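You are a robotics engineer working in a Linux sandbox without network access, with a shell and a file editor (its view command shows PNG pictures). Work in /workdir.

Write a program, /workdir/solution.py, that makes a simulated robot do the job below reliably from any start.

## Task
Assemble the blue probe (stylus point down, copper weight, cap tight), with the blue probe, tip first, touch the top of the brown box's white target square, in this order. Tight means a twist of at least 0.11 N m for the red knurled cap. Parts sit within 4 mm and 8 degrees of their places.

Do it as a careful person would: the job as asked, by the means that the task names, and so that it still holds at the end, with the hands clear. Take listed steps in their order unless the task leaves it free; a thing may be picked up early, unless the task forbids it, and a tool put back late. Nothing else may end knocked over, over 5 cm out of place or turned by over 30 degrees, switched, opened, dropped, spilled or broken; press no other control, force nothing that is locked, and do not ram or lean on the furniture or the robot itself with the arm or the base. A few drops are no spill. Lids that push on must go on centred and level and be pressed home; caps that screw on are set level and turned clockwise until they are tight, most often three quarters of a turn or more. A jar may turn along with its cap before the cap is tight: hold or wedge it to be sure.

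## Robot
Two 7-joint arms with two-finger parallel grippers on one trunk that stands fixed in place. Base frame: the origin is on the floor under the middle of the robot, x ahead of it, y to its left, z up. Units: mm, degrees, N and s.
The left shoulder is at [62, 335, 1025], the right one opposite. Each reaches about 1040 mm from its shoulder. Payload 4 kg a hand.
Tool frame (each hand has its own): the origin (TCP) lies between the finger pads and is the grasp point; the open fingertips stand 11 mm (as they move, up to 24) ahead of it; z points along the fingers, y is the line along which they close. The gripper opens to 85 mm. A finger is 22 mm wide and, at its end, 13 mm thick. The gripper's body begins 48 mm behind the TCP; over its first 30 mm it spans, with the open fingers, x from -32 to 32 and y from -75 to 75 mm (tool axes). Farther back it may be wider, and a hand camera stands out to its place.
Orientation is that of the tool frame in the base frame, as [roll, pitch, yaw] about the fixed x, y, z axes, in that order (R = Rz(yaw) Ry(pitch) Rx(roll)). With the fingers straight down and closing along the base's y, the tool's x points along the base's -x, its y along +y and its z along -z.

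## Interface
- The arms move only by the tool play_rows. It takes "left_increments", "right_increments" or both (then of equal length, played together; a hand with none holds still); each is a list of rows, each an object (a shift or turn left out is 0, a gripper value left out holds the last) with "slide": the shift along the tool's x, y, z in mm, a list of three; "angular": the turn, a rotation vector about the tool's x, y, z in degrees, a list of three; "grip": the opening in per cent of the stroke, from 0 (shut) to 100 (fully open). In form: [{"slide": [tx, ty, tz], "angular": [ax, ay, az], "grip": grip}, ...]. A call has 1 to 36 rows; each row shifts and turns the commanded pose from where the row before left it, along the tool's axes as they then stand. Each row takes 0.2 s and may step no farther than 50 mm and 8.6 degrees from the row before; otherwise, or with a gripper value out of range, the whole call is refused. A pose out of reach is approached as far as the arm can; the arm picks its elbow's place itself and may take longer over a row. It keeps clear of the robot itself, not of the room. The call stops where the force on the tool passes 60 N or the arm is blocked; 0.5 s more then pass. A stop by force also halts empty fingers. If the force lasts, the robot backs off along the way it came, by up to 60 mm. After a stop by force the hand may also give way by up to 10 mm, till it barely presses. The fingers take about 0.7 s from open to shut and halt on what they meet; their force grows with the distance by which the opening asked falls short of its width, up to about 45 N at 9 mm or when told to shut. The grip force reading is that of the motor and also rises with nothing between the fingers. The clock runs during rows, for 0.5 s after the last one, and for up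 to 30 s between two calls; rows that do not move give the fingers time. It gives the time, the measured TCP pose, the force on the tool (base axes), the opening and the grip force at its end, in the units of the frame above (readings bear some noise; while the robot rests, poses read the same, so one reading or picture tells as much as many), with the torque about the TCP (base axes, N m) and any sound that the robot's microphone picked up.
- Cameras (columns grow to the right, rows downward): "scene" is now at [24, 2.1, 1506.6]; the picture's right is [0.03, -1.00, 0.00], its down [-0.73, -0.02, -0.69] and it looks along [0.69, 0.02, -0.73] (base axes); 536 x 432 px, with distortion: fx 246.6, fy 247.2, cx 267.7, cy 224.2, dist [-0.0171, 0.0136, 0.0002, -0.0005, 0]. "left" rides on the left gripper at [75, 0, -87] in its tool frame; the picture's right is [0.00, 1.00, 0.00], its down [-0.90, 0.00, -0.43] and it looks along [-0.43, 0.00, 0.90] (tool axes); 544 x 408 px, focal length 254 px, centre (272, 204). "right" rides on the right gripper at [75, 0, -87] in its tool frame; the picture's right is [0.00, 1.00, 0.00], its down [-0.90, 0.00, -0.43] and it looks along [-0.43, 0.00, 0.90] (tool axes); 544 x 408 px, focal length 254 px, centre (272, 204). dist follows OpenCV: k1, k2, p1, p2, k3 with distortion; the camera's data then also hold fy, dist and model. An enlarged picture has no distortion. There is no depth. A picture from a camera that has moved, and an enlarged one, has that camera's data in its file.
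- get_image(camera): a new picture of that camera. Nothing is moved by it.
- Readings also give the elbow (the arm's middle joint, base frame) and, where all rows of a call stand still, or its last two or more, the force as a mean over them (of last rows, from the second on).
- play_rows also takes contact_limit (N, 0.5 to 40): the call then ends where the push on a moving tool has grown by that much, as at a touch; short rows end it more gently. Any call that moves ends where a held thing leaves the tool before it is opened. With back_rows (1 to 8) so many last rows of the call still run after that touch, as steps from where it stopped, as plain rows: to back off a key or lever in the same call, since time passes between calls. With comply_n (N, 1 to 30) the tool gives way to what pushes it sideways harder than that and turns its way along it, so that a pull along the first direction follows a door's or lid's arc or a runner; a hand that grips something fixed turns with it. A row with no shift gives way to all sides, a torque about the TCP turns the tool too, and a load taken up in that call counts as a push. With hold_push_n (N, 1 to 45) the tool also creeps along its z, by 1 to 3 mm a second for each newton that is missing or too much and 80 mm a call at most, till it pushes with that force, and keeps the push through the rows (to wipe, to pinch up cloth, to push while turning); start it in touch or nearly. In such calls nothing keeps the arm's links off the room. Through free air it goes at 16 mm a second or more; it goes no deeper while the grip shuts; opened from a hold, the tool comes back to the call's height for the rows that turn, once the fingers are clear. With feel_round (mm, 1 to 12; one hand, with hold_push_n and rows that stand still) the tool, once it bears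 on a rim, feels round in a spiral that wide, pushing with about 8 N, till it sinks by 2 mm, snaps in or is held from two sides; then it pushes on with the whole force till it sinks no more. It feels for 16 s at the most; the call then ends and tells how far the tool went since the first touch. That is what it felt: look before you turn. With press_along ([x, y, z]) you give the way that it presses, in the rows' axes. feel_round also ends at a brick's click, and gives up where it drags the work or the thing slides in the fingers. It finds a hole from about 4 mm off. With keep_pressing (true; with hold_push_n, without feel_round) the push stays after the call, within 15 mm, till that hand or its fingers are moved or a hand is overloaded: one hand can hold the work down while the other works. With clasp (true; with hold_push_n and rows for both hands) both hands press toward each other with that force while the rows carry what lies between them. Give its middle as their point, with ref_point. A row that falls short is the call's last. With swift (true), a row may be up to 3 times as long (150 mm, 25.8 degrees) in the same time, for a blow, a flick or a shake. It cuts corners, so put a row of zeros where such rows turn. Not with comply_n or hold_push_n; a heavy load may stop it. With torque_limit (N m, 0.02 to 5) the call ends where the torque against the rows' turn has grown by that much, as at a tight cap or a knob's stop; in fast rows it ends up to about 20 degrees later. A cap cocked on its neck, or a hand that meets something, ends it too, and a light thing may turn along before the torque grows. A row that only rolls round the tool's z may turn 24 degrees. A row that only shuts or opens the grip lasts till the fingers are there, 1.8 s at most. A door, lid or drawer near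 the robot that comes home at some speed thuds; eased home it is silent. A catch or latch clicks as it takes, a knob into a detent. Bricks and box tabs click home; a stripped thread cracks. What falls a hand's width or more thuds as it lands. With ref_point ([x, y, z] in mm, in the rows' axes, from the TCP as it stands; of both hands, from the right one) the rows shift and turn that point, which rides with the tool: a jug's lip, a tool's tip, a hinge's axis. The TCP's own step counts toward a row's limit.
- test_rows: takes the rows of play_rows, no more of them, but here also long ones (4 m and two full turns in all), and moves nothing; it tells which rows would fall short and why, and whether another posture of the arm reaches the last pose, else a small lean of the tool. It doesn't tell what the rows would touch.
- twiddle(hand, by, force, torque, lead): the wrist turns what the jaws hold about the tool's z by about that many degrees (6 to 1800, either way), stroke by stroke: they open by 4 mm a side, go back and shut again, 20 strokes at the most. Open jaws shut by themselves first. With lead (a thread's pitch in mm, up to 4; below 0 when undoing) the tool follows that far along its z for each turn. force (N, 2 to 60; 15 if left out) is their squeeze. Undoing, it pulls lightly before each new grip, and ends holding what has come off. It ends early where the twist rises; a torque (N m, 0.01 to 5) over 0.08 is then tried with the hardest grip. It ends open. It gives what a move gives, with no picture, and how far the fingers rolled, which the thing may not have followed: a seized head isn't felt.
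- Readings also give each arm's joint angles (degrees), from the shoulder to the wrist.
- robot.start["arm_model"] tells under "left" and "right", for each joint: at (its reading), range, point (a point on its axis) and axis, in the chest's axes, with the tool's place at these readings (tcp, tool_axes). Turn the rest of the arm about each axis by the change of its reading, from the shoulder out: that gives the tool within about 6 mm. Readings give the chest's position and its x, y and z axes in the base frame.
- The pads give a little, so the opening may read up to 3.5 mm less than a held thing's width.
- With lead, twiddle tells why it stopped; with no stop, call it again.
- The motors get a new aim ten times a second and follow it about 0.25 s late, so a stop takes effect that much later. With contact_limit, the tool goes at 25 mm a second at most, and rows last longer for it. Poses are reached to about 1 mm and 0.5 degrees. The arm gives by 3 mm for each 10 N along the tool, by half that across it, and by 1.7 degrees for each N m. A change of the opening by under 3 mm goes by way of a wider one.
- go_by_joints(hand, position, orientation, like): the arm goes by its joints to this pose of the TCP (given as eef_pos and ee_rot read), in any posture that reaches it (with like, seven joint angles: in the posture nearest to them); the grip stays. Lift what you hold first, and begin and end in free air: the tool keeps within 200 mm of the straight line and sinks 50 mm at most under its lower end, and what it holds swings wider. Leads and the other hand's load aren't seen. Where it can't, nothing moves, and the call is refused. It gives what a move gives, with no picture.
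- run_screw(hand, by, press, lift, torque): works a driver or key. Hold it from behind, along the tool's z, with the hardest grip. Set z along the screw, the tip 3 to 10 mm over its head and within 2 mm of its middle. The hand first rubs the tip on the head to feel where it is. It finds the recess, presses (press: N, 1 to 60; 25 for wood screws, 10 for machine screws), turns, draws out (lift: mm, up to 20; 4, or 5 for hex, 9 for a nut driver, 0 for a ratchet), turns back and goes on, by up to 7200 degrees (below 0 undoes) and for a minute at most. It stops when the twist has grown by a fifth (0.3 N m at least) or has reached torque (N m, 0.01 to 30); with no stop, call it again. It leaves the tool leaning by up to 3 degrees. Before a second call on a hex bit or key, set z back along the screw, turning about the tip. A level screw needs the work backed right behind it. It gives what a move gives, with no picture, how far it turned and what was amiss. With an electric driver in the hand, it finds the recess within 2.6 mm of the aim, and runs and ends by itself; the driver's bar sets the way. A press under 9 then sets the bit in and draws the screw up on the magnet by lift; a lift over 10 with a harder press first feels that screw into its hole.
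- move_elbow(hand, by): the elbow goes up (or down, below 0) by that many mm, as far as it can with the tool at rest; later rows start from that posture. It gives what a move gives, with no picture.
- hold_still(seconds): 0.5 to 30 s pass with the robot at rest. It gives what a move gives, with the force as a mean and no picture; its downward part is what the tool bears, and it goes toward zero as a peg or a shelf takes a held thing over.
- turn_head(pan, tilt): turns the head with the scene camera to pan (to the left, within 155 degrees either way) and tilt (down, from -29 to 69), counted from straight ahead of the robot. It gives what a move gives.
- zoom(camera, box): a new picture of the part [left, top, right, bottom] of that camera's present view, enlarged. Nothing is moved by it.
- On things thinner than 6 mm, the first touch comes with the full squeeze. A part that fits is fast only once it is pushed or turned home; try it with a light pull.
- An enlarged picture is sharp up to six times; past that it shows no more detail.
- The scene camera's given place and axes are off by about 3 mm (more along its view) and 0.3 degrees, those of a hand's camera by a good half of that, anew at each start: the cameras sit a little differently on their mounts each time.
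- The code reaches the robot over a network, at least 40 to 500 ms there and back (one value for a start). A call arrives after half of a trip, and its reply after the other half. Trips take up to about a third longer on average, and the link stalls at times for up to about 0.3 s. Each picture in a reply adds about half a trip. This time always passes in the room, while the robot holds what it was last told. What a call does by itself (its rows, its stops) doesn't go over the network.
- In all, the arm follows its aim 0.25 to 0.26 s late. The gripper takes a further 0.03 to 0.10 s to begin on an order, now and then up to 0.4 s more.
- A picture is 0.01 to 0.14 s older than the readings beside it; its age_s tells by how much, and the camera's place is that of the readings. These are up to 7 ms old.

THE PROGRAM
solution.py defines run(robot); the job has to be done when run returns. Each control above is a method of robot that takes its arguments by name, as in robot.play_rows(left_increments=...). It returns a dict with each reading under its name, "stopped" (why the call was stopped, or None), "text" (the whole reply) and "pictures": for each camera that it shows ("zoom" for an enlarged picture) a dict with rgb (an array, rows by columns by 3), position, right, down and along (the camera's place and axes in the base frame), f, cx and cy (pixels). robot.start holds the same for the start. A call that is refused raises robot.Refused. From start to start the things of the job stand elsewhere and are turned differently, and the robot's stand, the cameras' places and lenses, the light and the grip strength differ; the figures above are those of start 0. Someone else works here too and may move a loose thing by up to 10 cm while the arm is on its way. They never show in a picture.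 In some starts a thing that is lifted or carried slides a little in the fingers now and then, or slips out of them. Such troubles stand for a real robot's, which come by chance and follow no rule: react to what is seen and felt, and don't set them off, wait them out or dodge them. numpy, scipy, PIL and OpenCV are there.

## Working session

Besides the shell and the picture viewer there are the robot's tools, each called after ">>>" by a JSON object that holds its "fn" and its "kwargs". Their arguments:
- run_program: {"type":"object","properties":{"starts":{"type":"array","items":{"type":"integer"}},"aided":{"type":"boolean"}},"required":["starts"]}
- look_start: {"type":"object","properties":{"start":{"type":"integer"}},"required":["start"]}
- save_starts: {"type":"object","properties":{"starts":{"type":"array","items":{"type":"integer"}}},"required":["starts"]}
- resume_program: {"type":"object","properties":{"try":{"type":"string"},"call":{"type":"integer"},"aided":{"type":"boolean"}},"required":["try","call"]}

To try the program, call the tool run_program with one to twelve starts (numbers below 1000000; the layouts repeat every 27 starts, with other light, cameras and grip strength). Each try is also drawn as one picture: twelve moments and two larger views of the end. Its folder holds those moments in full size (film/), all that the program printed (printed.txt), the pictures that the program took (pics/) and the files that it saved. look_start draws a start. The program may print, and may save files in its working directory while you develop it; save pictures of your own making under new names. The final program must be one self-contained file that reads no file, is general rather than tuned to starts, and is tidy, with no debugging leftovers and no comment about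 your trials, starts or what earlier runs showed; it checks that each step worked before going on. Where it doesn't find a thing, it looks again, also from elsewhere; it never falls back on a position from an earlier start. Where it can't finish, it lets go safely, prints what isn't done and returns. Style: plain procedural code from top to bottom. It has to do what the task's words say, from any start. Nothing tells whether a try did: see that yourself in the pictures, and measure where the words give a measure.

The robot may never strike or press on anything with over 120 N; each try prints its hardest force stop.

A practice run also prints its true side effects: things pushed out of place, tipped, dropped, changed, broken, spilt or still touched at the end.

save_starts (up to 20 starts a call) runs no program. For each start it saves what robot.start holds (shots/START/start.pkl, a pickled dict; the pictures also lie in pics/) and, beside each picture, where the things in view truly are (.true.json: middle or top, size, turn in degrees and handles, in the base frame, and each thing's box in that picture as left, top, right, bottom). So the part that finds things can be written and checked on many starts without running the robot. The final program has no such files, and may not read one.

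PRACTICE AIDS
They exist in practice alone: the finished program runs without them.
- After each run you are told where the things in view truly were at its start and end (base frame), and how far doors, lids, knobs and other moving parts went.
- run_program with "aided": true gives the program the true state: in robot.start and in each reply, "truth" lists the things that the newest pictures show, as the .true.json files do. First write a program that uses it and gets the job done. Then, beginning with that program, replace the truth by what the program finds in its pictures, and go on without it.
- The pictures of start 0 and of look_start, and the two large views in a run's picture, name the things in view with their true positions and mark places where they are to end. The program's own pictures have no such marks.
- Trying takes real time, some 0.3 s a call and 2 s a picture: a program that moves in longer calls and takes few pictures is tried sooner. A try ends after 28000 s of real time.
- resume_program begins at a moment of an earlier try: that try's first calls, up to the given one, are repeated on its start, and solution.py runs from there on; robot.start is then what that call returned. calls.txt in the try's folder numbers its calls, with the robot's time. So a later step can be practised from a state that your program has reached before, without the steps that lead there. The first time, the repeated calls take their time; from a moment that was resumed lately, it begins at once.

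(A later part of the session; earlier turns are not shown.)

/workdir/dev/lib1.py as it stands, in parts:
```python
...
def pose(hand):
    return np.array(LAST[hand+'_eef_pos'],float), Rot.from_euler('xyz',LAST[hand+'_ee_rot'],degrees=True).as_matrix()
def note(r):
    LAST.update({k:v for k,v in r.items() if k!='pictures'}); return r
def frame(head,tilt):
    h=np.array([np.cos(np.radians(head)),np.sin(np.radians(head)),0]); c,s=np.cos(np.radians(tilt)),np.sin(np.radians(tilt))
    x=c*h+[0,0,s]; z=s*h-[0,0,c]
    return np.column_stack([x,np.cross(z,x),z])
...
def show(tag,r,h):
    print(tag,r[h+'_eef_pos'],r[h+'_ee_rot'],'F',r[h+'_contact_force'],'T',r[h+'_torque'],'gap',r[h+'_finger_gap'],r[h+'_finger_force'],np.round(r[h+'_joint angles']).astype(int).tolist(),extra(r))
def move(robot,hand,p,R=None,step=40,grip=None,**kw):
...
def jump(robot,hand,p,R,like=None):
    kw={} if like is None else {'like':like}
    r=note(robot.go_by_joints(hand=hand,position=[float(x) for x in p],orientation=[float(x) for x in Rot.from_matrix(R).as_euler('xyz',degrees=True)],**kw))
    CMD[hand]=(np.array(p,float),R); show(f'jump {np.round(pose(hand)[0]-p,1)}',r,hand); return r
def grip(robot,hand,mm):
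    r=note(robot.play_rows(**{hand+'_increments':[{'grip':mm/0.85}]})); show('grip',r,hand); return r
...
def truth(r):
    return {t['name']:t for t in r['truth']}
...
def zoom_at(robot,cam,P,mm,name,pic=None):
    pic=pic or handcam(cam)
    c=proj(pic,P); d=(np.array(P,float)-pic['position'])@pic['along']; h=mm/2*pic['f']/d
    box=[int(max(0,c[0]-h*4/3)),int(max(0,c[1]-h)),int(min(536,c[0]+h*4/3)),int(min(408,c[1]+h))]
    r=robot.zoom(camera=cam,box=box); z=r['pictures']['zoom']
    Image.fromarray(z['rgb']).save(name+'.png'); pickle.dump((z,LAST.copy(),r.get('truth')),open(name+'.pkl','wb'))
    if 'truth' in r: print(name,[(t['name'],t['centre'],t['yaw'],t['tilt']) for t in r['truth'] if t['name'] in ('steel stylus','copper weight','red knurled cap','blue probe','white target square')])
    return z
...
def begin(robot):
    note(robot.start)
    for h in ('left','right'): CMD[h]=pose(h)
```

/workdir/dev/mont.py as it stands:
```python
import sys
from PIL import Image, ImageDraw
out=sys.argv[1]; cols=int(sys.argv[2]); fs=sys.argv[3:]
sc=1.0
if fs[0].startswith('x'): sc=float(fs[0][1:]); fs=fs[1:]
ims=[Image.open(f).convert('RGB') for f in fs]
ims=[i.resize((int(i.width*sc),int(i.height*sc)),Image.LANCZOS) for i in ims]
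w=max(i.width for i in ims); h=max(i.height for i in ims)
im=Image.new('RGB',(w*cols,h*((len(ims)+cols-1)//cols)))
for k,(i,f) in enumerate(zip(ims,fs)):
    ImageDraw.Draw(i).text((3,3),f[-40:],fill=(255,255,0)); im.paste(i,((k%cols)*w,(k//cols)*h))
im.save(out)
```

View /workdir/pics/a.png

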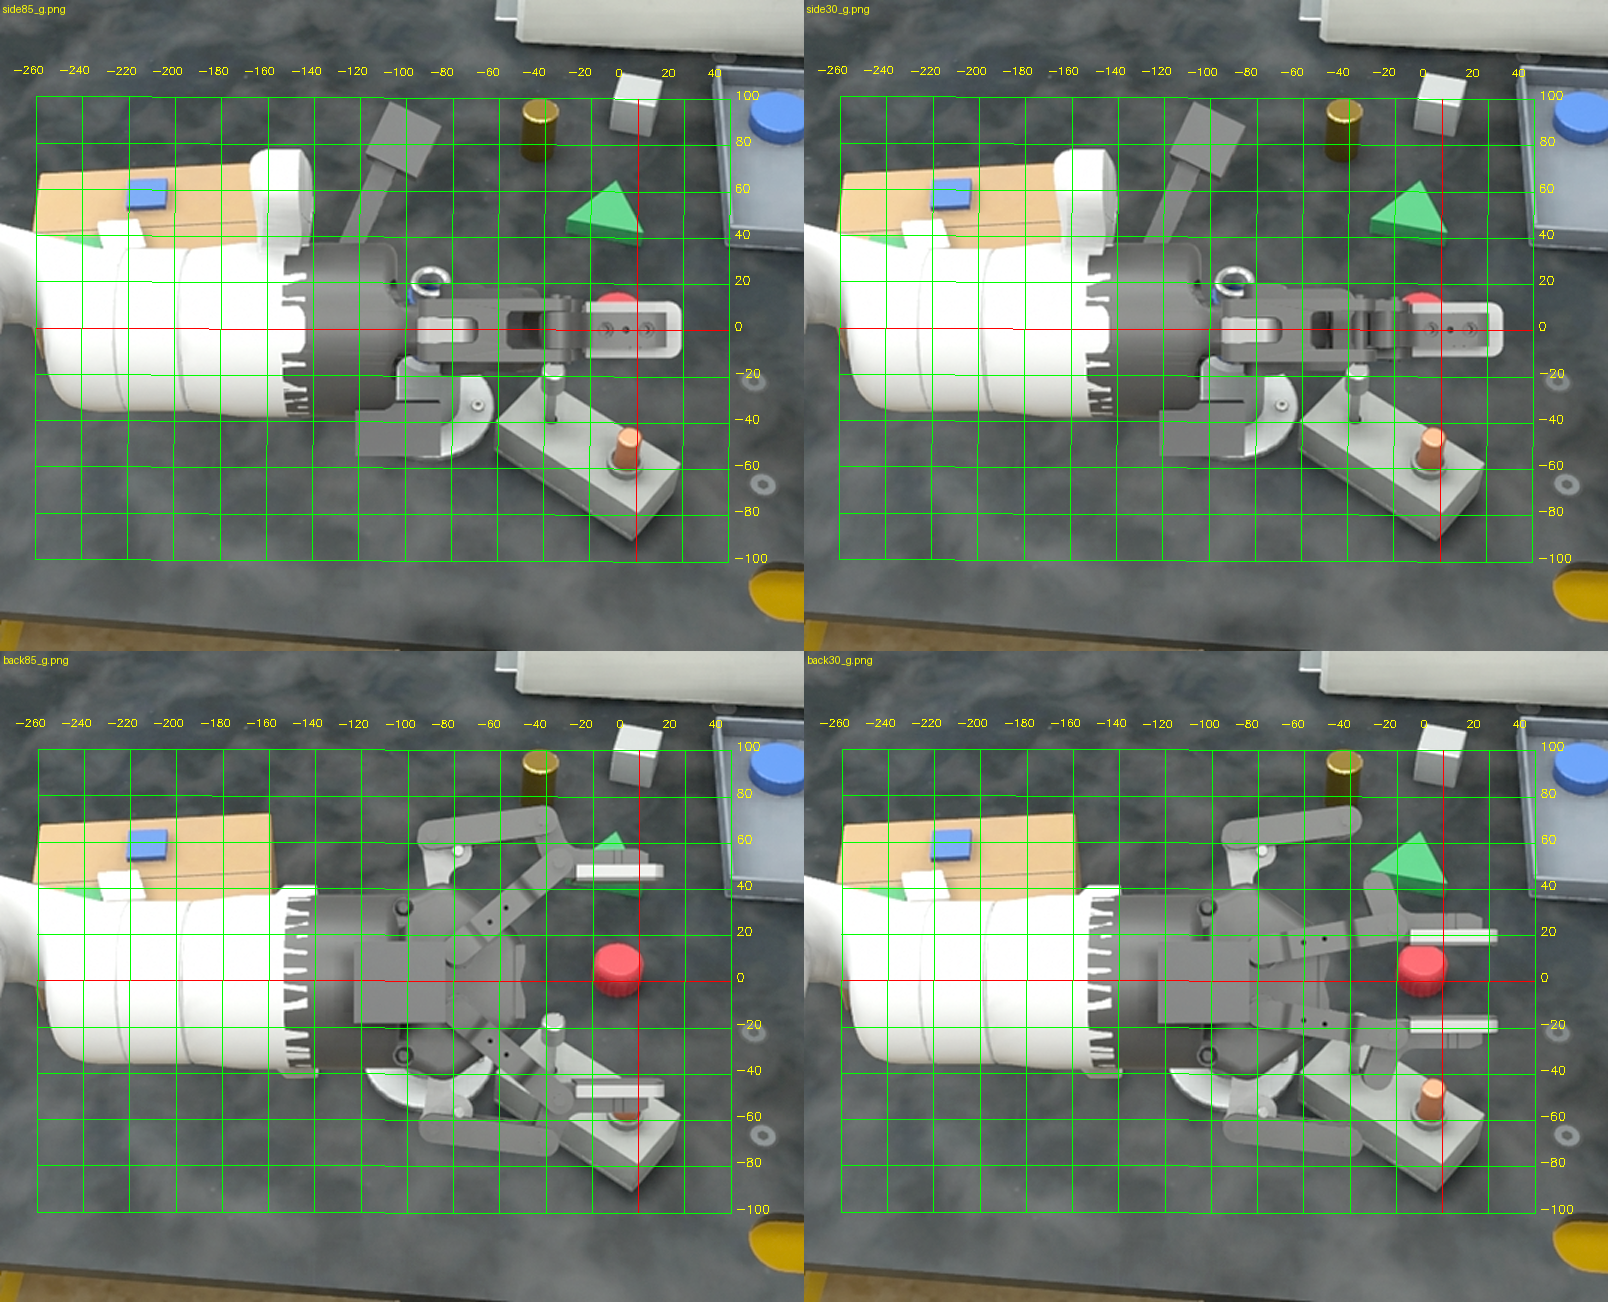

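```bash
cd /workdir; cat >> dev/lib1.py <<'E'
def posture(hand,p,R):
    s=1 if hand=='left' else -1
    D=np.array(p,float)-310*R[:,2]-[62,335*s,1025]; d=np.linalg.norm(D); U,F=420.,314.
    az=np.degrees(np.arctan2(D[1],D[0])); el=np.degrees(np.arcsin(D[2]/d))
    al=np.degrees(np.arccos(np.clip((U*U+d*d-F*F)/(2*U*d),-1,1))); j4=180-np.degrees(np.arccos(np.clip((U*U+F*F-d*d)/(2*U*F),-1,1)))
    j2=90-el-al
    M=Rot.from_euler('ZY',[az,j2+j4],degrees=True).as_matrix().T@R@np.diag([-1,-1,1])
    j5,j6,j7=Rot.from_matrix(M).as_euler('ZYZ',degrees=True)
    return [float(x) for x in (-s*az,j2,0,j4,s*j5,j6,s*j7)]
tip=lambda P,R,k=23.5: np.array(P,float)-R[:,2]*k
E
cat dev/lib1.py > solution.py; cat >> solution.py <<'E'
def run(robot):
    begin(robot); T=truth(robot.start)
    pr=np.array(T['blue probe']['centre']); st=np.array(T['steel stylus']['centre']); w=np.array(T['copper weight']['centre']); cap=np.array(T['red knurled cap']['centre'])
    jump(robot,'right',[274,-588,1150],frame(-50,0),[-50,10,0,80,0,90,0])
    jump(robot,'left',[274,588,1150],frame(50,0),[-50,10,0,80,0,90,0])
    H='left'
    R=frame(-30,20)
    move(robot,H,[450,200,1080],frame(-20,20),grip=35)
    move(robot,H,tip([st[0],st[1],950],R),R)
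    move(robot,H,tip([st[0],st[1],863],R),R,step=15)
    grip(robot,H,0)
    move(robot,H,tip([st[0],st[1],995],R),step=20)
    zoom_at(robot,H,pose(H)[0]+R[:,2]*40,70,'sty_held')
    move(robot,H,tip([pr[0],pr[1],995],R),step=20)
    move(robot,H,tip([pr[0],pr[1],921],R),contact_limit=5)
    grip(robot,H,28)
    move(robot,H,pose(H)[0]+[0,0,30])
    zoom_at(robot,H,pr+[0,0,39],40,'sty_done')
    move(robot,H,tip([w[0],w[1],950],R),R)
    move(robot,H,tip([w[0],w[1],844],R),R,step=15)
    grip(robot,H,0)
    move(robot,H,tip([w[0],w[1],950],R),step=20)
    move(robot,H,tip([pr[0],pr[1],950],R),step=20)
    move(robot,H,tip([pr[0],pr[1],921],R),contact_limit=5)
    grip(robot,H,28)
    move(robot,H,pose(H)[0]+[0,0,30],grip=55)
    zoom_at(robot,H,pr+[0,0,39],40,'w_done')
    R=frame(0,0)
    move(robot,H,tip([cap[0],cap[1],945],R),R)
    move(robot,H,tip([cap[0],cap[1],804],R),R,step=20)
    grip(robot,H,0)
    move(robot,H,tip([cap[0],cap[1],935],R),step=20)
    R=frame(90,0)
    move(robot,H,tip([pr[0],pr[1],935],R),R,step=20)
    move(robot,H,tip([pr[0],pr[1],905],R),contact_limit=5)
    zoom_at(robot,H,pr+[0,0,39],60,'cap_on')
    R2=frame(70,85); g=tip([pr[0],pr[1],890],R2,12)
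    p=g-R2[:,2]*60+[0,0,120]; print(np.round(posture('right',p,R2)),np.round(posture('right',g,R2)))
    jump(robot,'right',p,R2,posture('right',p,R2))
    move(robot,'right',g-R2[:,2]*60,grip=55)
    zoom_at(robot,'right',pr+[0,0,10],110,'hold_pre')
    move(robot,'right',g,contact_limit=5)
    grip(robot,'right',0)
    zoom_at(robot,'right',pr+[0,0,20],110,'hold')
    for i in range(6):
        r=note(robot.play_rows(left_increments=[{'angular':[0,0,10]}]*4,hold_push_n=4,torque_limit=0.2)); show('turn',r,H); print([(t['name'],t['centre'],t['yaw']) for t in r['truth'] if 'cap' in t['name'] or 'probe' in t['name']])
        if r['stopped']: break
    zoom_at(robot,'right',pr+[0,0,30],60,'turned')
    r=note(robot.twiddle(hand=H,by=1080,force=30,torque=0.2,lead=1.5)); show('tw',r,H); show('holder',r,'right')
    zoom_at(robot,'right',pr+[0,0,30],60,'tight')
E
```

```text
(no output)
```

>>> {"fn": "run_program", "kwargs": {"starts": [0], "aided": true}}

```text
start 0: the program ran to its end; ended at 97 s after 44 calls; force stops 0; side effects: none; picture: runs/009_start0/film.png
truly, at the start (base frame, mm): steel stylus middle [663.0, -31.0, 839.0], turned -55.0 degrees; copper weight middle [693.0, -74.0, 844.0], turned -55.0 degrees; red knurled cap middle [658.0, 111.0, 809.0], turned -15.0 degrees; blue probe middle [610.0, 40.0, 879.0], turned -90.0 degrees; white target square middle [710.0, 216.0, 862.0], turned -132.0 degrees; green target square middle [630.0, 272.0, 862.0], turned -80.0 degrees
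truly, at the end (base frame, mm): steel stylus middle [610.0, 40.0, 845.0], turned -67.0 degrees; red knurled cap middle [658.0, 111.0, 809.0], turned -15.0 degrees; blue probe middle [610.0, 40.0, 879.0], turned -90.0 degrees; white target square middle [709.0, 210.0, 862.0], turned -132.0 degrees; grey stylus rack middle [678.0, -53.0, 818.0], turned -55.0 degrees; green test triangle middle [777.0, -63.0, 807.0], turned 20.0 degrees; brown test box middle [663.0, 234.0, 830.0], turned -71.0 degrees; blue target square middle [691.0, 236.0, 862.0], turned -71.0 degrees; green target square middle [635.0, 252.0, 862.0], turned -79.0 degrees; brass test cylinder middle [850.0, -20.0, 820.0], turned 0.0 degrees; aluminium gauge cube middle [890.0, -90.0, 815.0], turned -12.0 degrees; red test square middle [810.0, -255.0, 809.0], turned 8.0 degrees; grey sample tray middle [850.0, -225.0, 810.0], turned 0.0 degrees; blue test disc middle [890.0, -195.0, 810.0], turned 0.0 degrees; green start button middle [1010.0, -115.0, 877.0], slid to -0.0 (shut 0.0, open 4.0)
truly, parts that move: green start button slides from 0 (shut) to 4 (open) mm: -0 at the start, -0 to -0 on the way, -0 at the end
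, 809.0], -15.0, 0), ('blue probe', [610.0, 40.0, 879.0], -90.0, 0), ('white target square', [709.0, 210.0, 862.0], -132.0, 0)]
turn [611.1, 38.2, 941.8] [179.6, -0.1, 49.8] F [-0.3, -1.1, 3.2] T [-0.02, 0.04, 0.01] gap 0.0 34.9 [24, 48, -8, 52, 6, 80, -81] []
[('red knurled cap', [658.0, 111.0, 809.0], -15.0), ('blue probe', [610.0, 40.0, 879.0], -90.0)]
turn [611.4, 38.7, 941.8] [179.9, -0.3, 10.0] F [-0.5, -0.9, 5.0] T [-0.03, 0.04, 0.02] gap 0.0 34.7 [22, 49, -16, 52, 12, 80, -44] []
[('red knurled cap', [658.0, 111.0, 809.0], -15.0), ('blue probe', [610.0, 40.0, 879.0], -90.0)]
turn [610.7, 38.3, 941.8] [-179.9, -0.1, -30.1] F [-0.7, -2.4, 4.3] T [-0.03, 0.02, -0.01] gap 0.0 34.9 [19, 50, -24, 51, 18, 81, -7] []
[('red knurled cap', [658.0, 111.0, 809.0], -15.0), ('blue probe', [610.0, 40.0, 879.0], -90.0)]
turn [610.4, 38.3, 941.9] [179.9, -0.3, -70.0] F [-1.9, -2.1, 5.1] T [-0.05, 0.06, 0.03] gap 0.0 34.7 [16, 51, -31, 51, 24, 82, 30] []
[('red knurled cap', [658.0, 111.0, 809.0], -15.0), ('blue probe', [610.0, 40.0, 879.0], -90.0)]
turn [611.3, 38.9, 941.8] [-179.9, -0.2, -110.0] F [-1.2, -1.7, 4.4] T [-0.05, 0.05, 0.0] gap 0.0 35.0 [14, 53, -38, 51, 30, 84, 67] []
[('red knurled cap', [658.0, 111.0, 809.0], -15.0), ('blue probe', [610.0, 40.0, 879.0], -90.0)]
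turn [611.6, 38.9, 941.8] [-179.7, 0.2, -150.0] F [-0.9, -1.4, 4.6] T [-0.07, 0.06, 0.01] gap 0.0 35.3 [12, 54, -45, 51, 35, 85, 105] []
[('red knurled cap', [658.0, 111.0, 809.0], -15.0), ('blue probe', [610.0, 40.0, 879.0], -90.0)]
turned [('steel stylus', [610.0, 41.0, 845.0], -67.0, 0), ('copper weight', [610.0, 40.0, 894.0], -62.0, 0), ('red knurled cap', [658.0, 111.0, 809.0], -15.0, 0), ('blue probe', [610.0, 40.0, 879.0], -90.0, 0), ('white target square', [709.0, 210.0, 862.0], -132.0, 0)]
tw [611.2, 39.3, 941.8] [-179.9, 0.2, -149.8] F [0.2, -1.1, -0.2] T [0.04, -0.03, 0.02] gap 0.0 31.9 [12, 54, -45, 51, 35, 85, 104] ['fingers rolled: 0.0', 'strokes: 0', 'stopped: the jaws are shut, and hold nothing']
holder [605.4, 29.1, 891.9] [179.4, -85.1, 70.7] F [0.1, 0.1, 0.5] T [0.02, 0.0, -0.03] gap 25.4 44.7 [7, 62, -3, 104, -116, 77, 169] ['fingers rolled: 0.0', 'strokes: 0', 'stopped: the jaws are shut, and hold nothing']
tight [('steel stylus', [610.0, 40.0, 845.0], -67.0, 0), ('copper weight', [610.0, 40.0, 894.0], -62.0, 0), ('red knurled cap', [658.0, 111.0, 809.0], -15.0, 0), ('blue probe', [610.0, 40.0, 879.0], -90.0, 0), ('white target square', [709.0, 210.0, 862.0], -132.0, 0)]
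```

```bash
cd /workdir/runs/009_start0; cut -c1-330 printed.txt | sed -n 20,36p;  python3 ../../dev/mont.py /workdir/pics/a.png 3 sty_held.png sty_done.png w_done.png hold_pre.png hold.png turned.png
```

```text
grip [601.9, 44.2, 941.8] [-180.0, -20.1, -29.9] F [-0.9, -0.3, 0.0] T [-0.01, -0.02, 0.01] gap 28.0 0.0 [12, 36, -26, 84, 22, 44, -14] []
left err [-0.1  1.9 -1. ] [ 0.  -0.1  0.1] [601.8, 46.1, 970.8] [-179.9, -20.1, -29.9] F [0.3, 0.1, -0.3] T [-0.02, -0.02, 0.03] gap 47.3 0.0 [11, 34, -27, 82, 21, 49, -13] []
w_done [('steel stylus', [610.0, 40.0, 845.0], -67.0, 0), ('copper weight', [610.0, 40.0, 894.0], -62.0, 0), ('red knurled cap', [658.0, 111.0, 809.0], -15.0, 0), ('blue probe', [610.0, 40.0, 879.0], -90.0, 0), ('white target square', [710.0, 216.0, 862.0], -132.0, 0)]
left err [0.8 0.6 0.9] [-0.  -0.2 -0.1] [658.8, 111.6, 969.4] [180.0, -0.2, -0.1] F [0.7, 0.0, 0.6] T [0.0, 0.01, 0.04] gap 46.7 0.0 [14, 51, -18, 42, 14, 88, -26] []
left err [ 0.9 -1.9 12.7] [ 1.1 -1.1 -0.1] [658.9, 109.1, 840.2] [-178.9, -1.1, -0.1] F [1.1, -2.1, 18.8] T [1.04, 0.0, 0.03] gap 49.1 5.8 [14, 56, -17, 57, 17, 69, -30] []
grip [661.2, 117.3, 848.5] [-177.8, -1.4, 0.7] F [-3.6, 6.7, 29.5] T [1.27, 0.0, 0.19] gap 21.6 34.9 [14, 56, -17, 56, 17, 70, -30] []
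left err [-0.8 -0.4 -1.2] [-0.  -0.   0.1] [657.2, 110.6, 957.3] [180.0, 0.0, 0.1] F [-0.3, 0.0, -0.8] T [0.01, 0.03, -0.03] gap 0.0 31.9 [14, 51, -18, 44, 14, 86, -27] []
left err [ 0.3  0.3 -0.7] [-0.1  0.  -0.1] [610.3, 40.3, 957.8] [-180.0, 0.1, 89.9] F [0.6, 1.7, 0.1] T [0.0, -0.01, -0.01] gap 0.0 31.8 [27, 48, 0, 50, 0, 82, -118] []
left err [ 0.8  0.  13.4] [ 0.   0.  -0.1] [610.8, 40.0, 941.9] [-180.0, 0.0, 89.9] F [0.8, -0.7, 1.0] T [0.0, 0.01, 0.02] gap 0.0 31.3 [28, 48, 0, 52, 0, 80, -118] ["stopped in row 1 (left hand): the force on the tool changed by as much as was asked; the commanded pose now lies on the row's line, as far along as the tool got"]
cap_on [('steel stylus', [610.0, 40.0, 845.0], -67.0, 0), ('copper weight', [610.0, 40.0, 894.0], -62.0, 0), ('red knurled cap', [658.0, 111.0, 809.0], -15.0, 0), ('blue probe', [610.0, 40.0, 879.0], -90.0, 0), ('white target square', [709.0, 210.0, 862.0], -132.0, 0)]
[   2.   44.    0.  112. -109.   76.  157.] [  10.   62.    0.  105. -118.   78.  168.]
jump [-0.3 -0.2 -0.1] [585.2, -27.6, 1016.2] [-175.3, -85.1, 65.4] F [0.0, -0.1, 0.4] T [0.0, -0.01, 0.0] gap 85.1 0.0 [1, 44, 0, 112, -108, 77, 156] []
right err [-1.8  1.4  0.1] [ 0.1 -0.2  0.1] [583.7, -26.0, 896.4] [177.9, -85.2, 72.2] F [-0.5, 0.1, -0.5] T [0.03, 0.02, 0.0] gap 47.4 0.1 [2, 60, 0, 110, -110, 82, 171] []
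hold_pre [('steel stylus', [610.0, 40.0, 845.0], -67.0, 0), ('copper weight', [610.0, 40.0, 894.0], -62.0, 0), ('red knurled cap', [658.0, 111.0, 809.0], -15.0, 0), ('blue probe', [610.0, 40.0, 879.0], -90.0, 0), ('white target square', [709.0, 210.0, 862.0], -132.0, 0)]
right err [-0.7  0.6  1.2] [ 0.1 -0.1  0.1] [605.2, 29.4, 892.2] [179.0, -85.1, 71.1] F [0.4, -0.6, 0.3] T [0.03, 0.01, 0.02] gap 47.4 0.0 [7, 62, -3, 104, -116, 77, 169] []
grip [605.5, 29.0, 892.0] [179.0, -85.0, 71.1] F [-0.1, -0.9, -0.2] T [-0.03, -0.02, -0.02] gap 25.4 44.8 [7, 62, -3, 104, -116, 77, 169] []
hold [('steel stylus', [610.0, 40.0, 845.0], -67.0, 0), ('copper weight', [610.0, 40.0, 894.0], -62.0, 0), ('red knurled cap', [658.0, 111.0, 809.0], -15.0, 0), ('blue probe', [610.0, 40.0, 879.0], -90.0, 0), ('white target square', [709.0, 210.0, 862.0], -132.0, 0)]
```

View /workdir/pics/a.png

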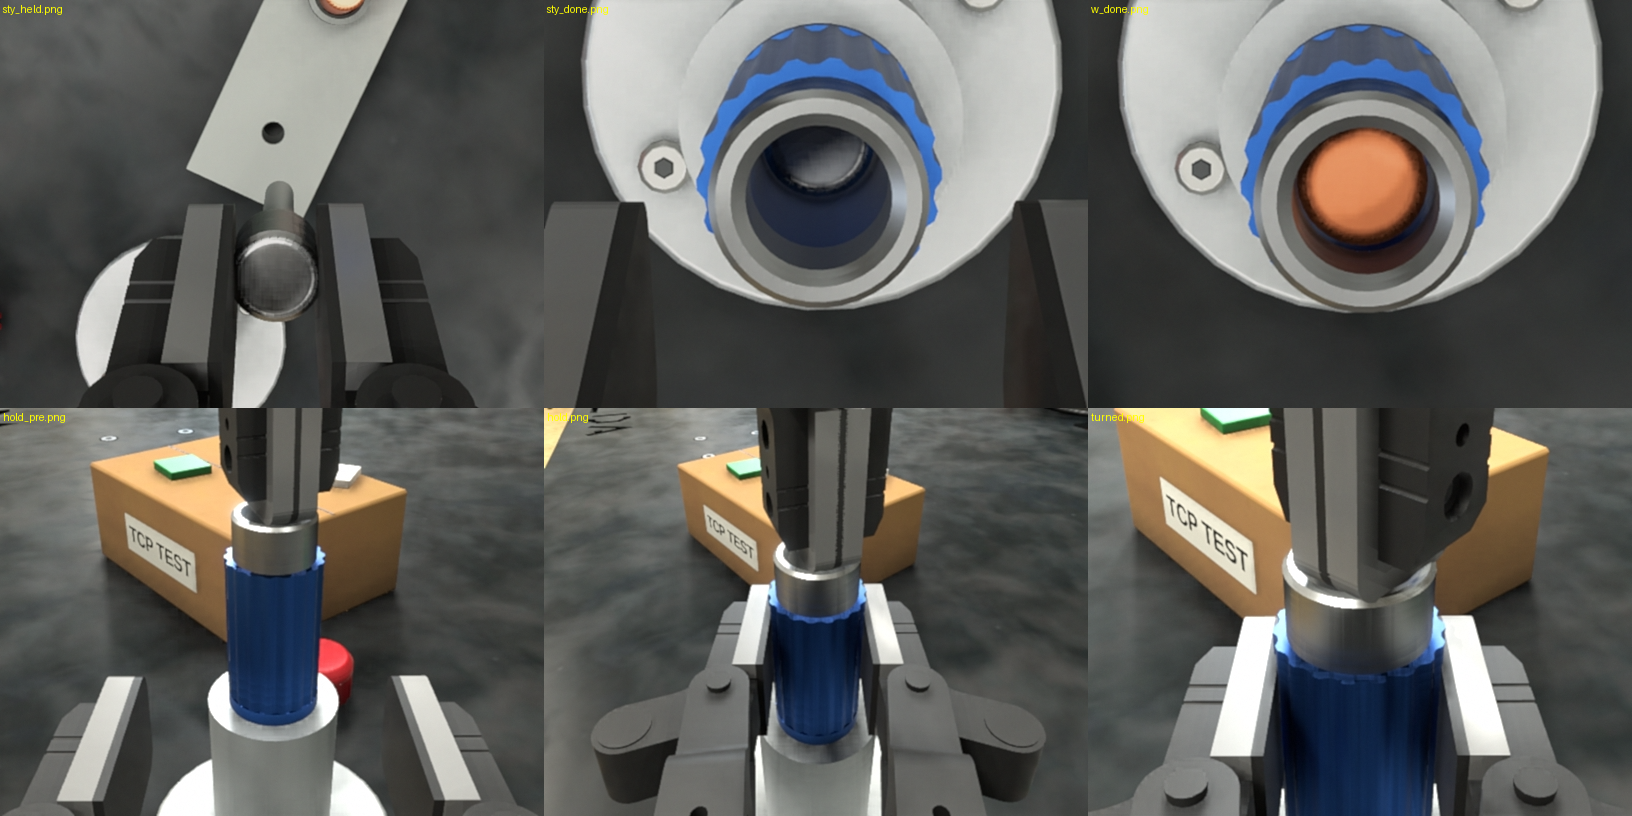

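```bash
cd /workdir; sed -n 18,24p runs/009_start0/calls.txt; cat dev/lib1.py > solution.py; cat >> solution.py <<'E'
def run(robot):
    begin(robot); H='left'
    pr=np.array([610,40,879.]); cap=np.array([658,111,809.]); tg=np.array([710,216,865.])
    R=frame(-80,0)
    move(robot,H,tip([cap[0],cap[1],945],R),R,grip=50)
    R=frame(90,0)
    move(robot,H,tip([cap[0],cap[1],945],R),frame(0,0))
    move(robot,H,tip([cap[0],cap[1],945],R),R)
    move(robot,H,tip([cap[0],cap[1],840],R),R,step=20)
    move(robot,H,tip([cap[0],cap[1],805],R),R,contact_limit=5)
    grip(robot,H,0)
    move(robot,H,tip([cap[0],cap[1],935],R),step=20)
    move(robot,H,tip([pr[0],pr[1],935],R),R,step=20)
    move(robot,H,tip([pr[0],pr[1],905],R),contact_limit=5)
    zoom_at(robot,H,pr+[0,0,39],60,'cap_on')
    R2=frame(50,85); g=tip([pr[0],pr[1],890],R2,12)
    p=g-R2[:,2]*60+[0,0,120]; q=posture('right',p,R2); q[4]+=180; q[5]*=-1; q[6]-=180; print(np.round(q))
    jump(robot,'right',p,R2,q)
    move(robot,'right',g-R2[:,2]*60,grip=55)
    zoom_at(robot,'right',pr+[0,0,10],110,'hold_pre')
    move(robot,'right',g,contact_limit=5)
    grip(robot,'right',0)
    zoom_at(robot,'right',pr+[0,0,20],110,'hold')
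    for i in range(6):
        r=note(robot.play_rows(left_increments=[{'angular':[0,0,10]}]*4,hold_push_n=4,torque_limit=0.2)); show('turn',r,H); print([(t['name'],t['centre'],t['yaw']) for t in r['truth'] if 'cap' in t['name'] or 'probe' in t['name']])
        if r['stopped']: break
    zoom_at(robot,'right',pr+[0,0,30],60,'turned')
    r=note(robot.twiddle(hand=H,by=1080,force=30,torque=0.2,lead=1.5)); show('tw',r,H); show('holder',r,'right')
    zoom_at(robot,'right',pr+[0,0,30],60,'tight')
E
```

```text
18 47.3 s play_rows
19 49.1 s play_rows
20 50.2 s play_rows
21 51.6 s play_rows
22 51.7 s zoom
23 53.7 s play_rows
24 56.0 s play_rows
```

>>> {"fn": "resume_program", "kwargs": {"try": "runs/009_start0", "call": 21, "aided": true}}

```text
start 0: the program ran to its end; ended at 160 s after 25 calls; force stops 0; side effects: none; picture: runs/010_start0/film.png
truly, at the start (base frame, mm): steel stylus middle [663.0, -31.0, 839.0], turned -55.0 degrees; copper weight middle [693.0, -74.0, 844.0], turned -55.0 degrees; red knurled cap middle [658.0, 111.0, 809.0], turned -15.0 degrees; blue probe middle [610.0, 40.0, 879.0], turned -90.0 degrees; white target square middle [710.0, 216.0, 862.0], turned -132.0 degrees; green target square middle [630.0, 272.0, 862.0], turned -80.0 degrees
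truly, at the end (base frame, mm): steel stylus middle [611.0, 40.0, 845.0], turned -52.0 degrees; red knurled cap middle [611.0, 39.0, 916.0], turned 46.0 degrees; blue probe middle [611.0, 39.0, 879.0], turned -89.0 degrees; white target square middle [710.0, 216.0, 862.0], turned -132.0 degrees; grey stylus rack middle [678.0, -53.0, 818.0], turned -55.0 degrees; green test triangle middle [777.0, -63.0, 807.0], turned 20.0 degrees; brown test box middle [664.0, 239.0, 830.0], turned -71.0 degrees; blue target square middle [688.0, 252.0, 862.0], turned -72.0 degrees; green target square middle [630.0, 272.0, 862.0], turned -80.0 degrees; brass test cylinder middle [850.0, -20.0, 820.0], turned 0.0 degrees; aluminium gauge cube middle [890.0, -90.0, 815.0], turned -12.0 degrees; red test square middle [810.0, -255.0, 809.0], turned 8.0 degrees; grey sample tray middle [850.0, -225.0, 810.0], turned 0.0 degrees; blue test disc middle [890.0, -195.0, 810.0], turned 0.0 degrees; green start button middle [1010.0, -115.0, 877.0], slid to -0.0 (shut 0.0, open 4.0)
truly, parts that move: green start button slides from 0 (shut) to 4 (open) mm: -0 at the start, -0 to -0 on the way, -0 at the end
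, 40.0, 845.0], -52.0, 0), ('copper weight', [611.0, 39.0, 894.0], -60.0, 0), ('red knurled cap', [611.0, 38.0, 927.0], -14.0, 0), ('blue probe', [611.0, 39.0, 879.0], -90.0, 0), ('white target square', [710.0, 216.0, 862.0], -132.0, 0)]
turn [610.1, 37.9, 940.7] [180.0, -0.1, 49.7] F [-0.2, 2.3, 3.1] T [0.04, 0.07, 0.03] gap 30.1 45.2 [22, 49, -16, 52, 12, 80, -84] []
[('red knurled cap', [611.0, 39.0, 921.0], -54.0), ('blue probe', [611.0, 39.0, 879.0], -90.0)]
turn [610.0, 38.6, 940.5] [-179.8, 0.2, 10.0] F [-3.5, 2.4, 2.0] T [0.03, 0.1, -0.01] gap 30.1 44.6 [19, 50, -23, 51, 18, 82, -47] []
[('red knurled cap', [611.0, 39.0, 920.0], -94.0), ('blue probe', [611.0, 39.0, 879.0], -90.0)]
turn [610.2, 39.3, 940.3] [-179.9, 0.3, -30.0] F [-2.6, 5.0, 4.3] T [0.15, 0.08, 0.03] gap 30.1 45.2 [17, 52, -30, 51, 23, 83, -10] []
[('red knurled cap', [611.0, 39.0, 920.0], -134.0), ('blue probe', [611.0, 39.0, 879.0], -90.0)]
turn [610.5, 39.5, 940.2] [-180.0, 0.3, -70.1] F [-3.2, 5.7, 3.9] T [0.16, 0.12, -0.02] gap 30.1 44.9 [14, 53, -37, 51, 29, 84, 28] []
[('red knurled cap', [611.0, 39.0, 920.0], -174.0), ('blue probe', [611.0, 39.0, 879.0], -90.0)]
turn [611.0, 39.8, 940.2] [179.9, 0.1, -110.0] F [-2.0, 4.0, 4.3] T [0.11, 0.22, 0.02] gap 30.1 45.1 [12, 54, -44, 51, 34, 85, 65] []
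[('red knurled cap', [610.0, 39.0, 920.0], 146.0), ('blue probe', [611.0, 39.0, 879.0], -90.0)]
turn [611.4, 39.5, 940.1] [179.7, 0.0, -150.1] F [2.0, 3.6, 3.5] T [0.19, 0.15, 0.03] gap 30.1 45.1 [11, 56, -50, 50, 40, 87, 103] []
[('red knurled cap', [610.0, 39.0, 920.0], 106.0), ('blue probe', [611.0, 39.0, 879.0], -90.0)]
turned [('steel stylus', [611.0, 40.0, 845.0], -52.0, 0), ('copper weight', [611.0, 39.0, 894.0], -59.0, 0), ('red knurled cap', [611.0, 39.0, 920.0], 106.0, 0), ('blue probe', [611.0, 39.0, 879.0], -90.0, 0), ('white target square', [710.0, 216.0, 862.0], -132.0, 0)]
tw [610.6, 39.6, 938.1] [179.4, -0.8, 150.0] F [0.4, 1.0, -0.5] T [0.0, 0.0, 0.04] gap 45.4 0.1 [14, 54, -41, 50, 32, 85, 166] ['fingers rolled: 780.0', 'strokes: 5']
holder [604.6, 32.1, 892.6] [-178.8, -85.0, 48.7] F [-2.3, 0.6, -0.2] T [0.04, 0.1, -0.01] gap 25.5 44.7 [17, 60, -4, 119, 31, -83, 3] ['fingers rolled: 780.0', 'strokes: 5']
tight [('steel stylus', [611.0, 40.0, 845.0], -52.0, 0), ('copper weight', [611.0, 39.0, 894.0], -59.0, 0), ('red knurled cap', [611.0, 39.0, 916.0], 46.0, 0), ('blue probe', [611.0, 39.0, 879.0], -89.0, 0), ('white target square', [710.0, 216.0, 862.0], -132.0, 0)]
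```

```bash
cd /workdir/runs/010_start0; cut -c1-400 printed.txt | sed -n 5,17p; tail -4 calls.txt;  python3 ../../dev/mont.py /workdir/pics/a.png 3 cap_on.png hold_pre.png hold.png turned.png tight.png
```

```text
left err [-2.4 -1.4  0.8] [-0.  -0.1 -0. ] [655.6, 109.6, 829.3] [179.9, 0.0, 90.0] F [1.0, -0.4, -0.5] T [-0.03, 0.0, 0.02] gap 43.2 0.1 [17, 56, -8, 58, 7, 67, -114] []
grip [655.5, 109.6, 829.6] [179.8, 0.0, 90.0] F [-0.2, 0.3, 0.5] T [0.01, 0.03, 0.02] gap 30.1 44.7 [17, 56, -8, 58, 7, 67, -114] []
left err [-0.9 -3.3  1.5] [-0.  -0.1 -0. ] [657.1, 107.7, 960.0] [179.9, 0.0, 90.0] F [-0.2, 0.6, -1.0] T [0.01, 0.03, 0.02] gap 30.1 44.4 [18, 50, -7, 44, 5, 86, -113] []
left err [ 1.2 -2.7  0.7] [-0.  -0.1 -0. ] [611.2, 37.3, 959.2] [179.9, 0.0, 90.0] F [-0.2, -0.5, -0.4] T [-0.02, -0.05, 0.02] gap 30.1 44.8 [25, 48, -8, 49, 6, 83, -121] []
left err [ 1.1 -2.2 18.8] [-0.  -0.1 -0. ] [611.1, 37.8, 947.3] [179.9, 0.0, 90.0] F [-0.3, -0.1, 0.7] T [-0.03, 0.01, 0.01] gap 30.1 44.8 [25, 48, -8, 51, 6, 81, -121] ["stopped in row 1 (left hand): the force on the tool changed by as much as was asked; the commanded pose now lies on the row's line, as far along as the tool got"]
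cap_on [('steel stylus', [610.0, 40.0, 845.0], -53.0, 0), ('copper weight', [610.0, 40.0, 894.0], -59.0, 0), ('red knurled cap', [611.0, 39.0, 927.0], -14.0, 0), ('blue probe', [610.0, 40.0, 879.0], -90.0, 0), ('white target square', [710.0, 216.0, 862.0], -132.0, 0)]
[ 15.  39.   0. 132.  35. -77.  -6.]
jump [ 0.  -0.1  0. ] [563.9, -15.0, 1016.3] [177.9, -85.1, 52.0] F [0.5, -0.2, 0.0] T [-0.03, 0.01, -0.02] gap 85.1 0.1 [13, 39, -2, 132, 36, -77, -5] []
right err [ 1.5 -1.6  0.4] [ 0.1 -0.4 -0.2] [565.4, -16.5, 896.7] [177.3, -85.3, 52.5] F [-0.5, 0.0, -0.1] T [0.0, 0.0, 0.02] gap 47.2 0.1 [13, 60, -1, 129, 36, -92, 6] []
hold_pre [('steel stylus', [610.0, 40.0, 845.0], -53.0, 0), ('copper weight', [610.0, 40.0, 894.0], -59.0, 0), ('red knurled cap', [611.0, 38.0, 927.0], -14.0, 0), ('blue probe', [610.0, 40.0, 879.0], -90.0, 0), ('white target square', [710.0, 216.0, 862.0], -132.0, 0)]
right err [2.2 1.1 1.2] [-0.  -0.2 -0.1] [604.5, 31.9, 892.2] [178.1, -85.1, 51.8] F [0.0, 0.0, -0.7] T [-0.01, 0.03, 0.02] gap 47.2 0.1 [17, 61, -4, 119, 31, -83, 3] []
grip [604.5, 32.1, 892.6] [178.1, -85.1, 51.8] F [-0.5, 0.4, -0.1] T [-0.02, -0.01, 0.04] gap 25.5 44.7 [17, 60, -4, 119, 31, -83, 3] []
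hold [('steel stylus', [611.0, 40.0, 845.0], -52.0, 0), ('copper weight', [611.0, 39.0, 894.0], -60.0, 0), ('red knurled cap', [611.0, 38.0, 927.0], -14.0, 0), ('blue probe', [611.0, 39.0, 879.0], -90.0, 0), ('white target square', [710.0, 216.0, 862.0], -132.0, 0)]
43 97.1 s play_rows
44 97.2 s zoom
45 159.6 s twiddle
46 159.8 s zoom
```

View /workdir/pics/a.png

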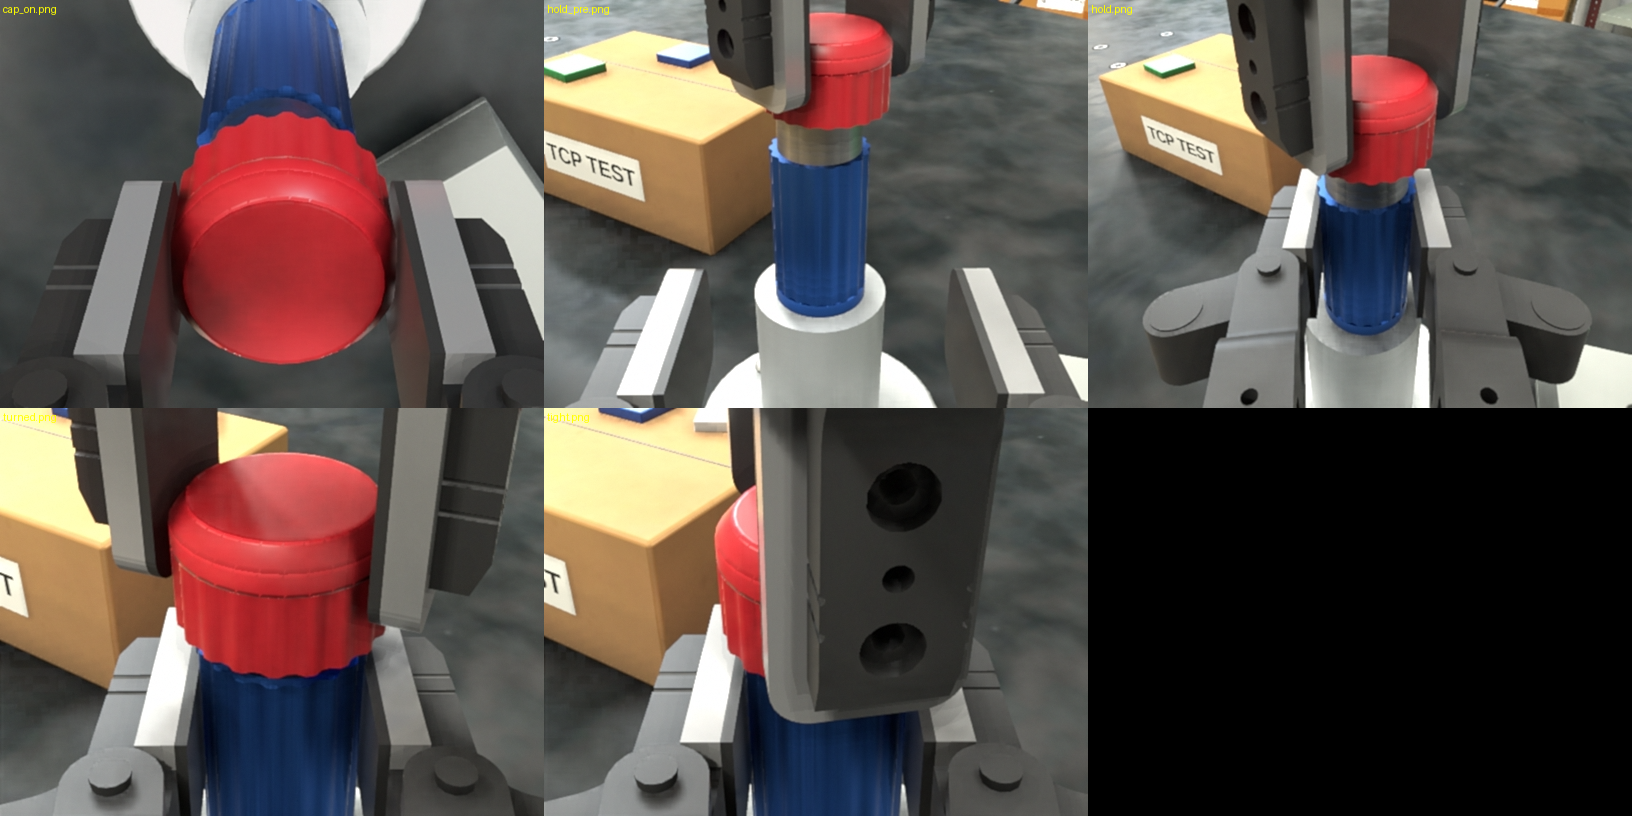

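```bash
cd /workdir; cat dev/lib1.py > solution.py; cat >> solution.py <<'E'
def tr(r): print('    ',[(t['name'],t['centre'],t['yaw'],t['tilt']) for t in r['truth'] if t['name'] in ('steel stylus','copper weight','red knurled cap','blue probe','white target square')])
def run(robot):
    r=robot.hold_still(seconds=0.5); robot.start.update(r); begin(robot); H='left'
    pr=np.array([610,40,879.]); cap=np.array([658,111,809.]); tg=np.array([710,216,865.])
    r=note(robot.twiddle(hand=H,by=720,force=30,torque=0.2,lead=1.5)); print(r['stopped'],list(r)); show('tw',r,H); tr(r)
    r=note(robot.play_rows(left_increments=[{'angular':[0,0,-20]}]*5))
    grip(robot,H,0)
    for i in range(8):
        r=note(robot.play_rows(left_increments=[{'angular':[0,0,2]}]+[{}]*5)); show('turn',r,H); print('     ',r['right_torque']); 
        if r['left_torque'][2]>0.2: break
    tr(r)
    grip(robot,H,50)
    CMD[H]=pose(H)
    move(robot,H,pose(H)[0]+[0,0,40])
    zoom_at(robot,'right',pr+[0,0,30],60,'tight')
    jump(robot,'left',[274,588,1150],frame(50,0),[-50,10,0,80,0,90,0])
    H='right'; p0=pose(H)[0]; d=p0-[611,39,810]
    move(robot,H,p0+[0,0,90],step=10)
    sc=robot.get_image(camera='scene')['pictures']['scene']
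    zoom_at(robot,'scene',pr+[0,0,60],220,'lifted',sc)
    zoom_at(robot,H,pr+[0,0,70],150,'lifted_h')
    move(robot,H,tg+d+[0,0,35],step=20)
    zoom_at(robot,'scene',tg+[0,0,60],220,'over',sc)
    for i in range(12):
        r=move(robot,H,tg+d+[0,0,6-2*i],contact_limit=2); tr(r)
        if r['stopped']: break
    r=note(robot.hold_still(seconds=1)); show('still',r,H)
    zoom_at(robot,'scene',tg+[0,0,60],220,'touch',sc)
    zoom_at(robot,H,tg+[0,0,40],150,'touch_h')
    move(robot,H,tg+d+[0,0,35],step=20)
    move(robot,H,p0+[0,0,90],step=20)
    move(robot,H,p0+[0,0,-4],contact_limit=4)
    grip(robot,H,50)
    zoom_at(robot,H,pr+[0,0,10],110,'back')
    move(robot,H,pose(H)[0]-pose(H)[1][:,2]*60)
E
```

```text
(no output)
```

>>> {"fn": "resume_program", "kwargs": {"try": "runs/010_start0", "call": 45, "aided": true}}

```text
start 0: the program ran to its end; ended at 232 s after 35 calls; force stops 0; side effects: none; picture: runs/011_start0/film.png
truly, at the start (base frame, mm): steel stylus middle [663.0, -31.0, 839.0], turned -55.0 degrees; copper weight middle [693.0, -74.0, 844.0], turned -55.0 degrees; red knurled cap middle [658.0, 111.0, 809.0], turned -15.0 degrees; blue probe middle [610.0, 40.0, 879.0], turned -90.0 degrees; white target square middle [710.0, 216.0, 862.0], turned -132.0 degrees; green target square middle [630.0, 272.0, 862.0], turned -80.0 degrees
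truly, at the end (base frame, mm): copper weight middle [610.0, 39.0, 894.0], turned -65.0 degrees; red knurled cap middle [610.0, 39.0, 916.0], turned -50.0 degrees; blue probe middle [610.0, 39.0, 879.0], turned -95.0 degrees; white target square middle [710.0, 216.0, 862.0], turned -132.0 degrees; grey stylus rack middle [678.0, -53.0, 818.0], turned -55.0 degrees; green test triangle middle [777.0, -63.0, 807.0], turned 20.0 degrees; brown test box middle [664.0, 239.0, 830.0], turned -71.0 degrees; brass test cylinder middle [850.0, -20.0, 820.0], turned 0.0 degrees; blue target square middle [688.0, 252.0, 862.0], turned -72.0 degrees; green target square middle [630.0, 272.0, 862.0], turned -80.0 degrees; aluminium gauge cube middle [890.0, -90.0, 815.0], turned -12.0 degrees; red test square middle [810.0, -255.0, 809.0], turned 8.0 degrees; grey sample tray middle [850.0, -225.0, 810.0], turned 0.0 degrees; blue test disc middle [890.0, -195.0, 810.0], turned 0.0 degrees; blue camera button middle [1010.0, -40.0, 877.0], slid to -0.0 (shut 0.0, open 4.0)
truly, parts that move: red power switch turns from 0 (shut) to 90 (open) degrees: 90 at the start, 90 to 90 on the way, 90 at the end; blue camera button slides from 0 (shut) to 4 (open) mm: -0 at the start, -0 to -0 on the way, -0 at the end
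right err [0.3 0.  2.4] [-0.1 -0.1  0. ] [704.0, 209.5, 935.7] [-178.7, -85.0, 48.7] F [0.5, 0.1, 0.2] T [-0.03, -0.02, 0.03] gap 25.5 44.6 [30, 62, -7, 86, 20, -52, -5] ["stopped in row 1 (right hand): the force on the tool changed by as much as was asked; the commanded pose now lies on the row's line, as far along as the tool got"]
     [('steel stylus', [709.0, 216.0, 900.0], -58.0, 0), ('copper weight', [709.0, 215.0, 949.0], -66.0, 0), ('red knurled cap', [709.0, 216.0, 960.0], -51.0, 1), ('blue probe', [709.0, 216.0, 923.0], -95.0, 1), ('white target square', [710.0, 216.0, 862.0], -132.0, 0)]
still [704.1, 208.8, 935.8] [-178.4, -85.1, 48.4] F [-0.1, -0.6, 0.6] T [-0.01, 0.0, 0.03] gap 25.5 44.4 [30, 62, -7, 86, 20, -52, -5] []
touch [('steel stylus', [710.0, 216.0, 900.0], -58.0, 1), ('copper weight', [710.0, 214.0, 949.0], -66.0, 1), ('red knurled cap', [709.0, 215.0, 960.0], -51.0, 1), ('blue probe', [710.0, 215.0, 923.0], -95.0, 1), ('white target square', [710.0, 216.0, 862.0], -132.0, 0)]
touch_h [('steel stylus', [710.0, 216.0, 900.0], -58.0, 1), ('copper weight', [710.0, 214.0, 949.0], -66.0, 1), ('red knurled cap', [709.0, 215.0, 960.0], -51.0, 1), ('blue probe', [710.0, 215.0, 923.0], -95.0, 1), ('white target square', [710.0, 216.0, 862.0], -132.0, 0)]
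right err [-2.6 -1.9 -1. ] [ 0.   0.  -0.1] [701.1, 207.6, 981.3] [-178.4, -85.0, 48.3] F [-0.1, -0.1, -0.4] T [0.03, 0.02, -0.03] gap 25.5 44.2 [29, 56, -8, 87, 21, -48, -6] []
right err [ 0.7 -1.1 -0.7] [0. 0. 0.] [605.4, 31.4, 981.6] [-178.7, -85.0, 48.7] F [-0.8, -0.1, -1.7] T [-0.01, 0.04, 0.02] gap 25.5 44.6 [16, 46, -6, 122, 32, -73, -3] []
right err [-0.3 -0.3  4. ] [ 0.3 -0.2  0.1] [604.4, 32.2, 892.3] [-178.4, -85.4, 48.5] F [0.6, 0.6, -0.1] T [0.03, 0.04, 0.01] gap 25.5 45.3 [16, 61, -5, 119, 31, -83, 4] ["stopped in row 3 (right hand): the force on the tool changed by as much as was asked; the commanded pose now lies on the row's line, as far along as the tool got"]
grip [604.4, 31.4, 892.4] [177.5, -85.0, 52.5] F [0.5, 0.3, 0.5] T [0.0, 0.02, -0.02] gap 50.4 0.1 [16, 60, -5, 119, 31, -82, 4] []
back [('copper weight', [610.0, 39.0, 894.0], -65.0, 0), ('red knurled cap', [610.0, 39.0, 916.0], -50.0, 0), ('blue probe', [610.0, 39.0, 879.0], -95.0, 0), ('white target square', [710.0, 216.0, 862.0], -132.0, 0)]
right err [ 1.3 -0.   0.5] [-0.6  0.  -0.2] [567.3, -14.4, 898.1] [177.4, -84.9, 52.5] F [0.5, 0.2, 0.0] T [0.01, -0.03, 0.01] gap 50.4 0.1 [12, 60, -3, 128, 36, -90, 7] []
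```

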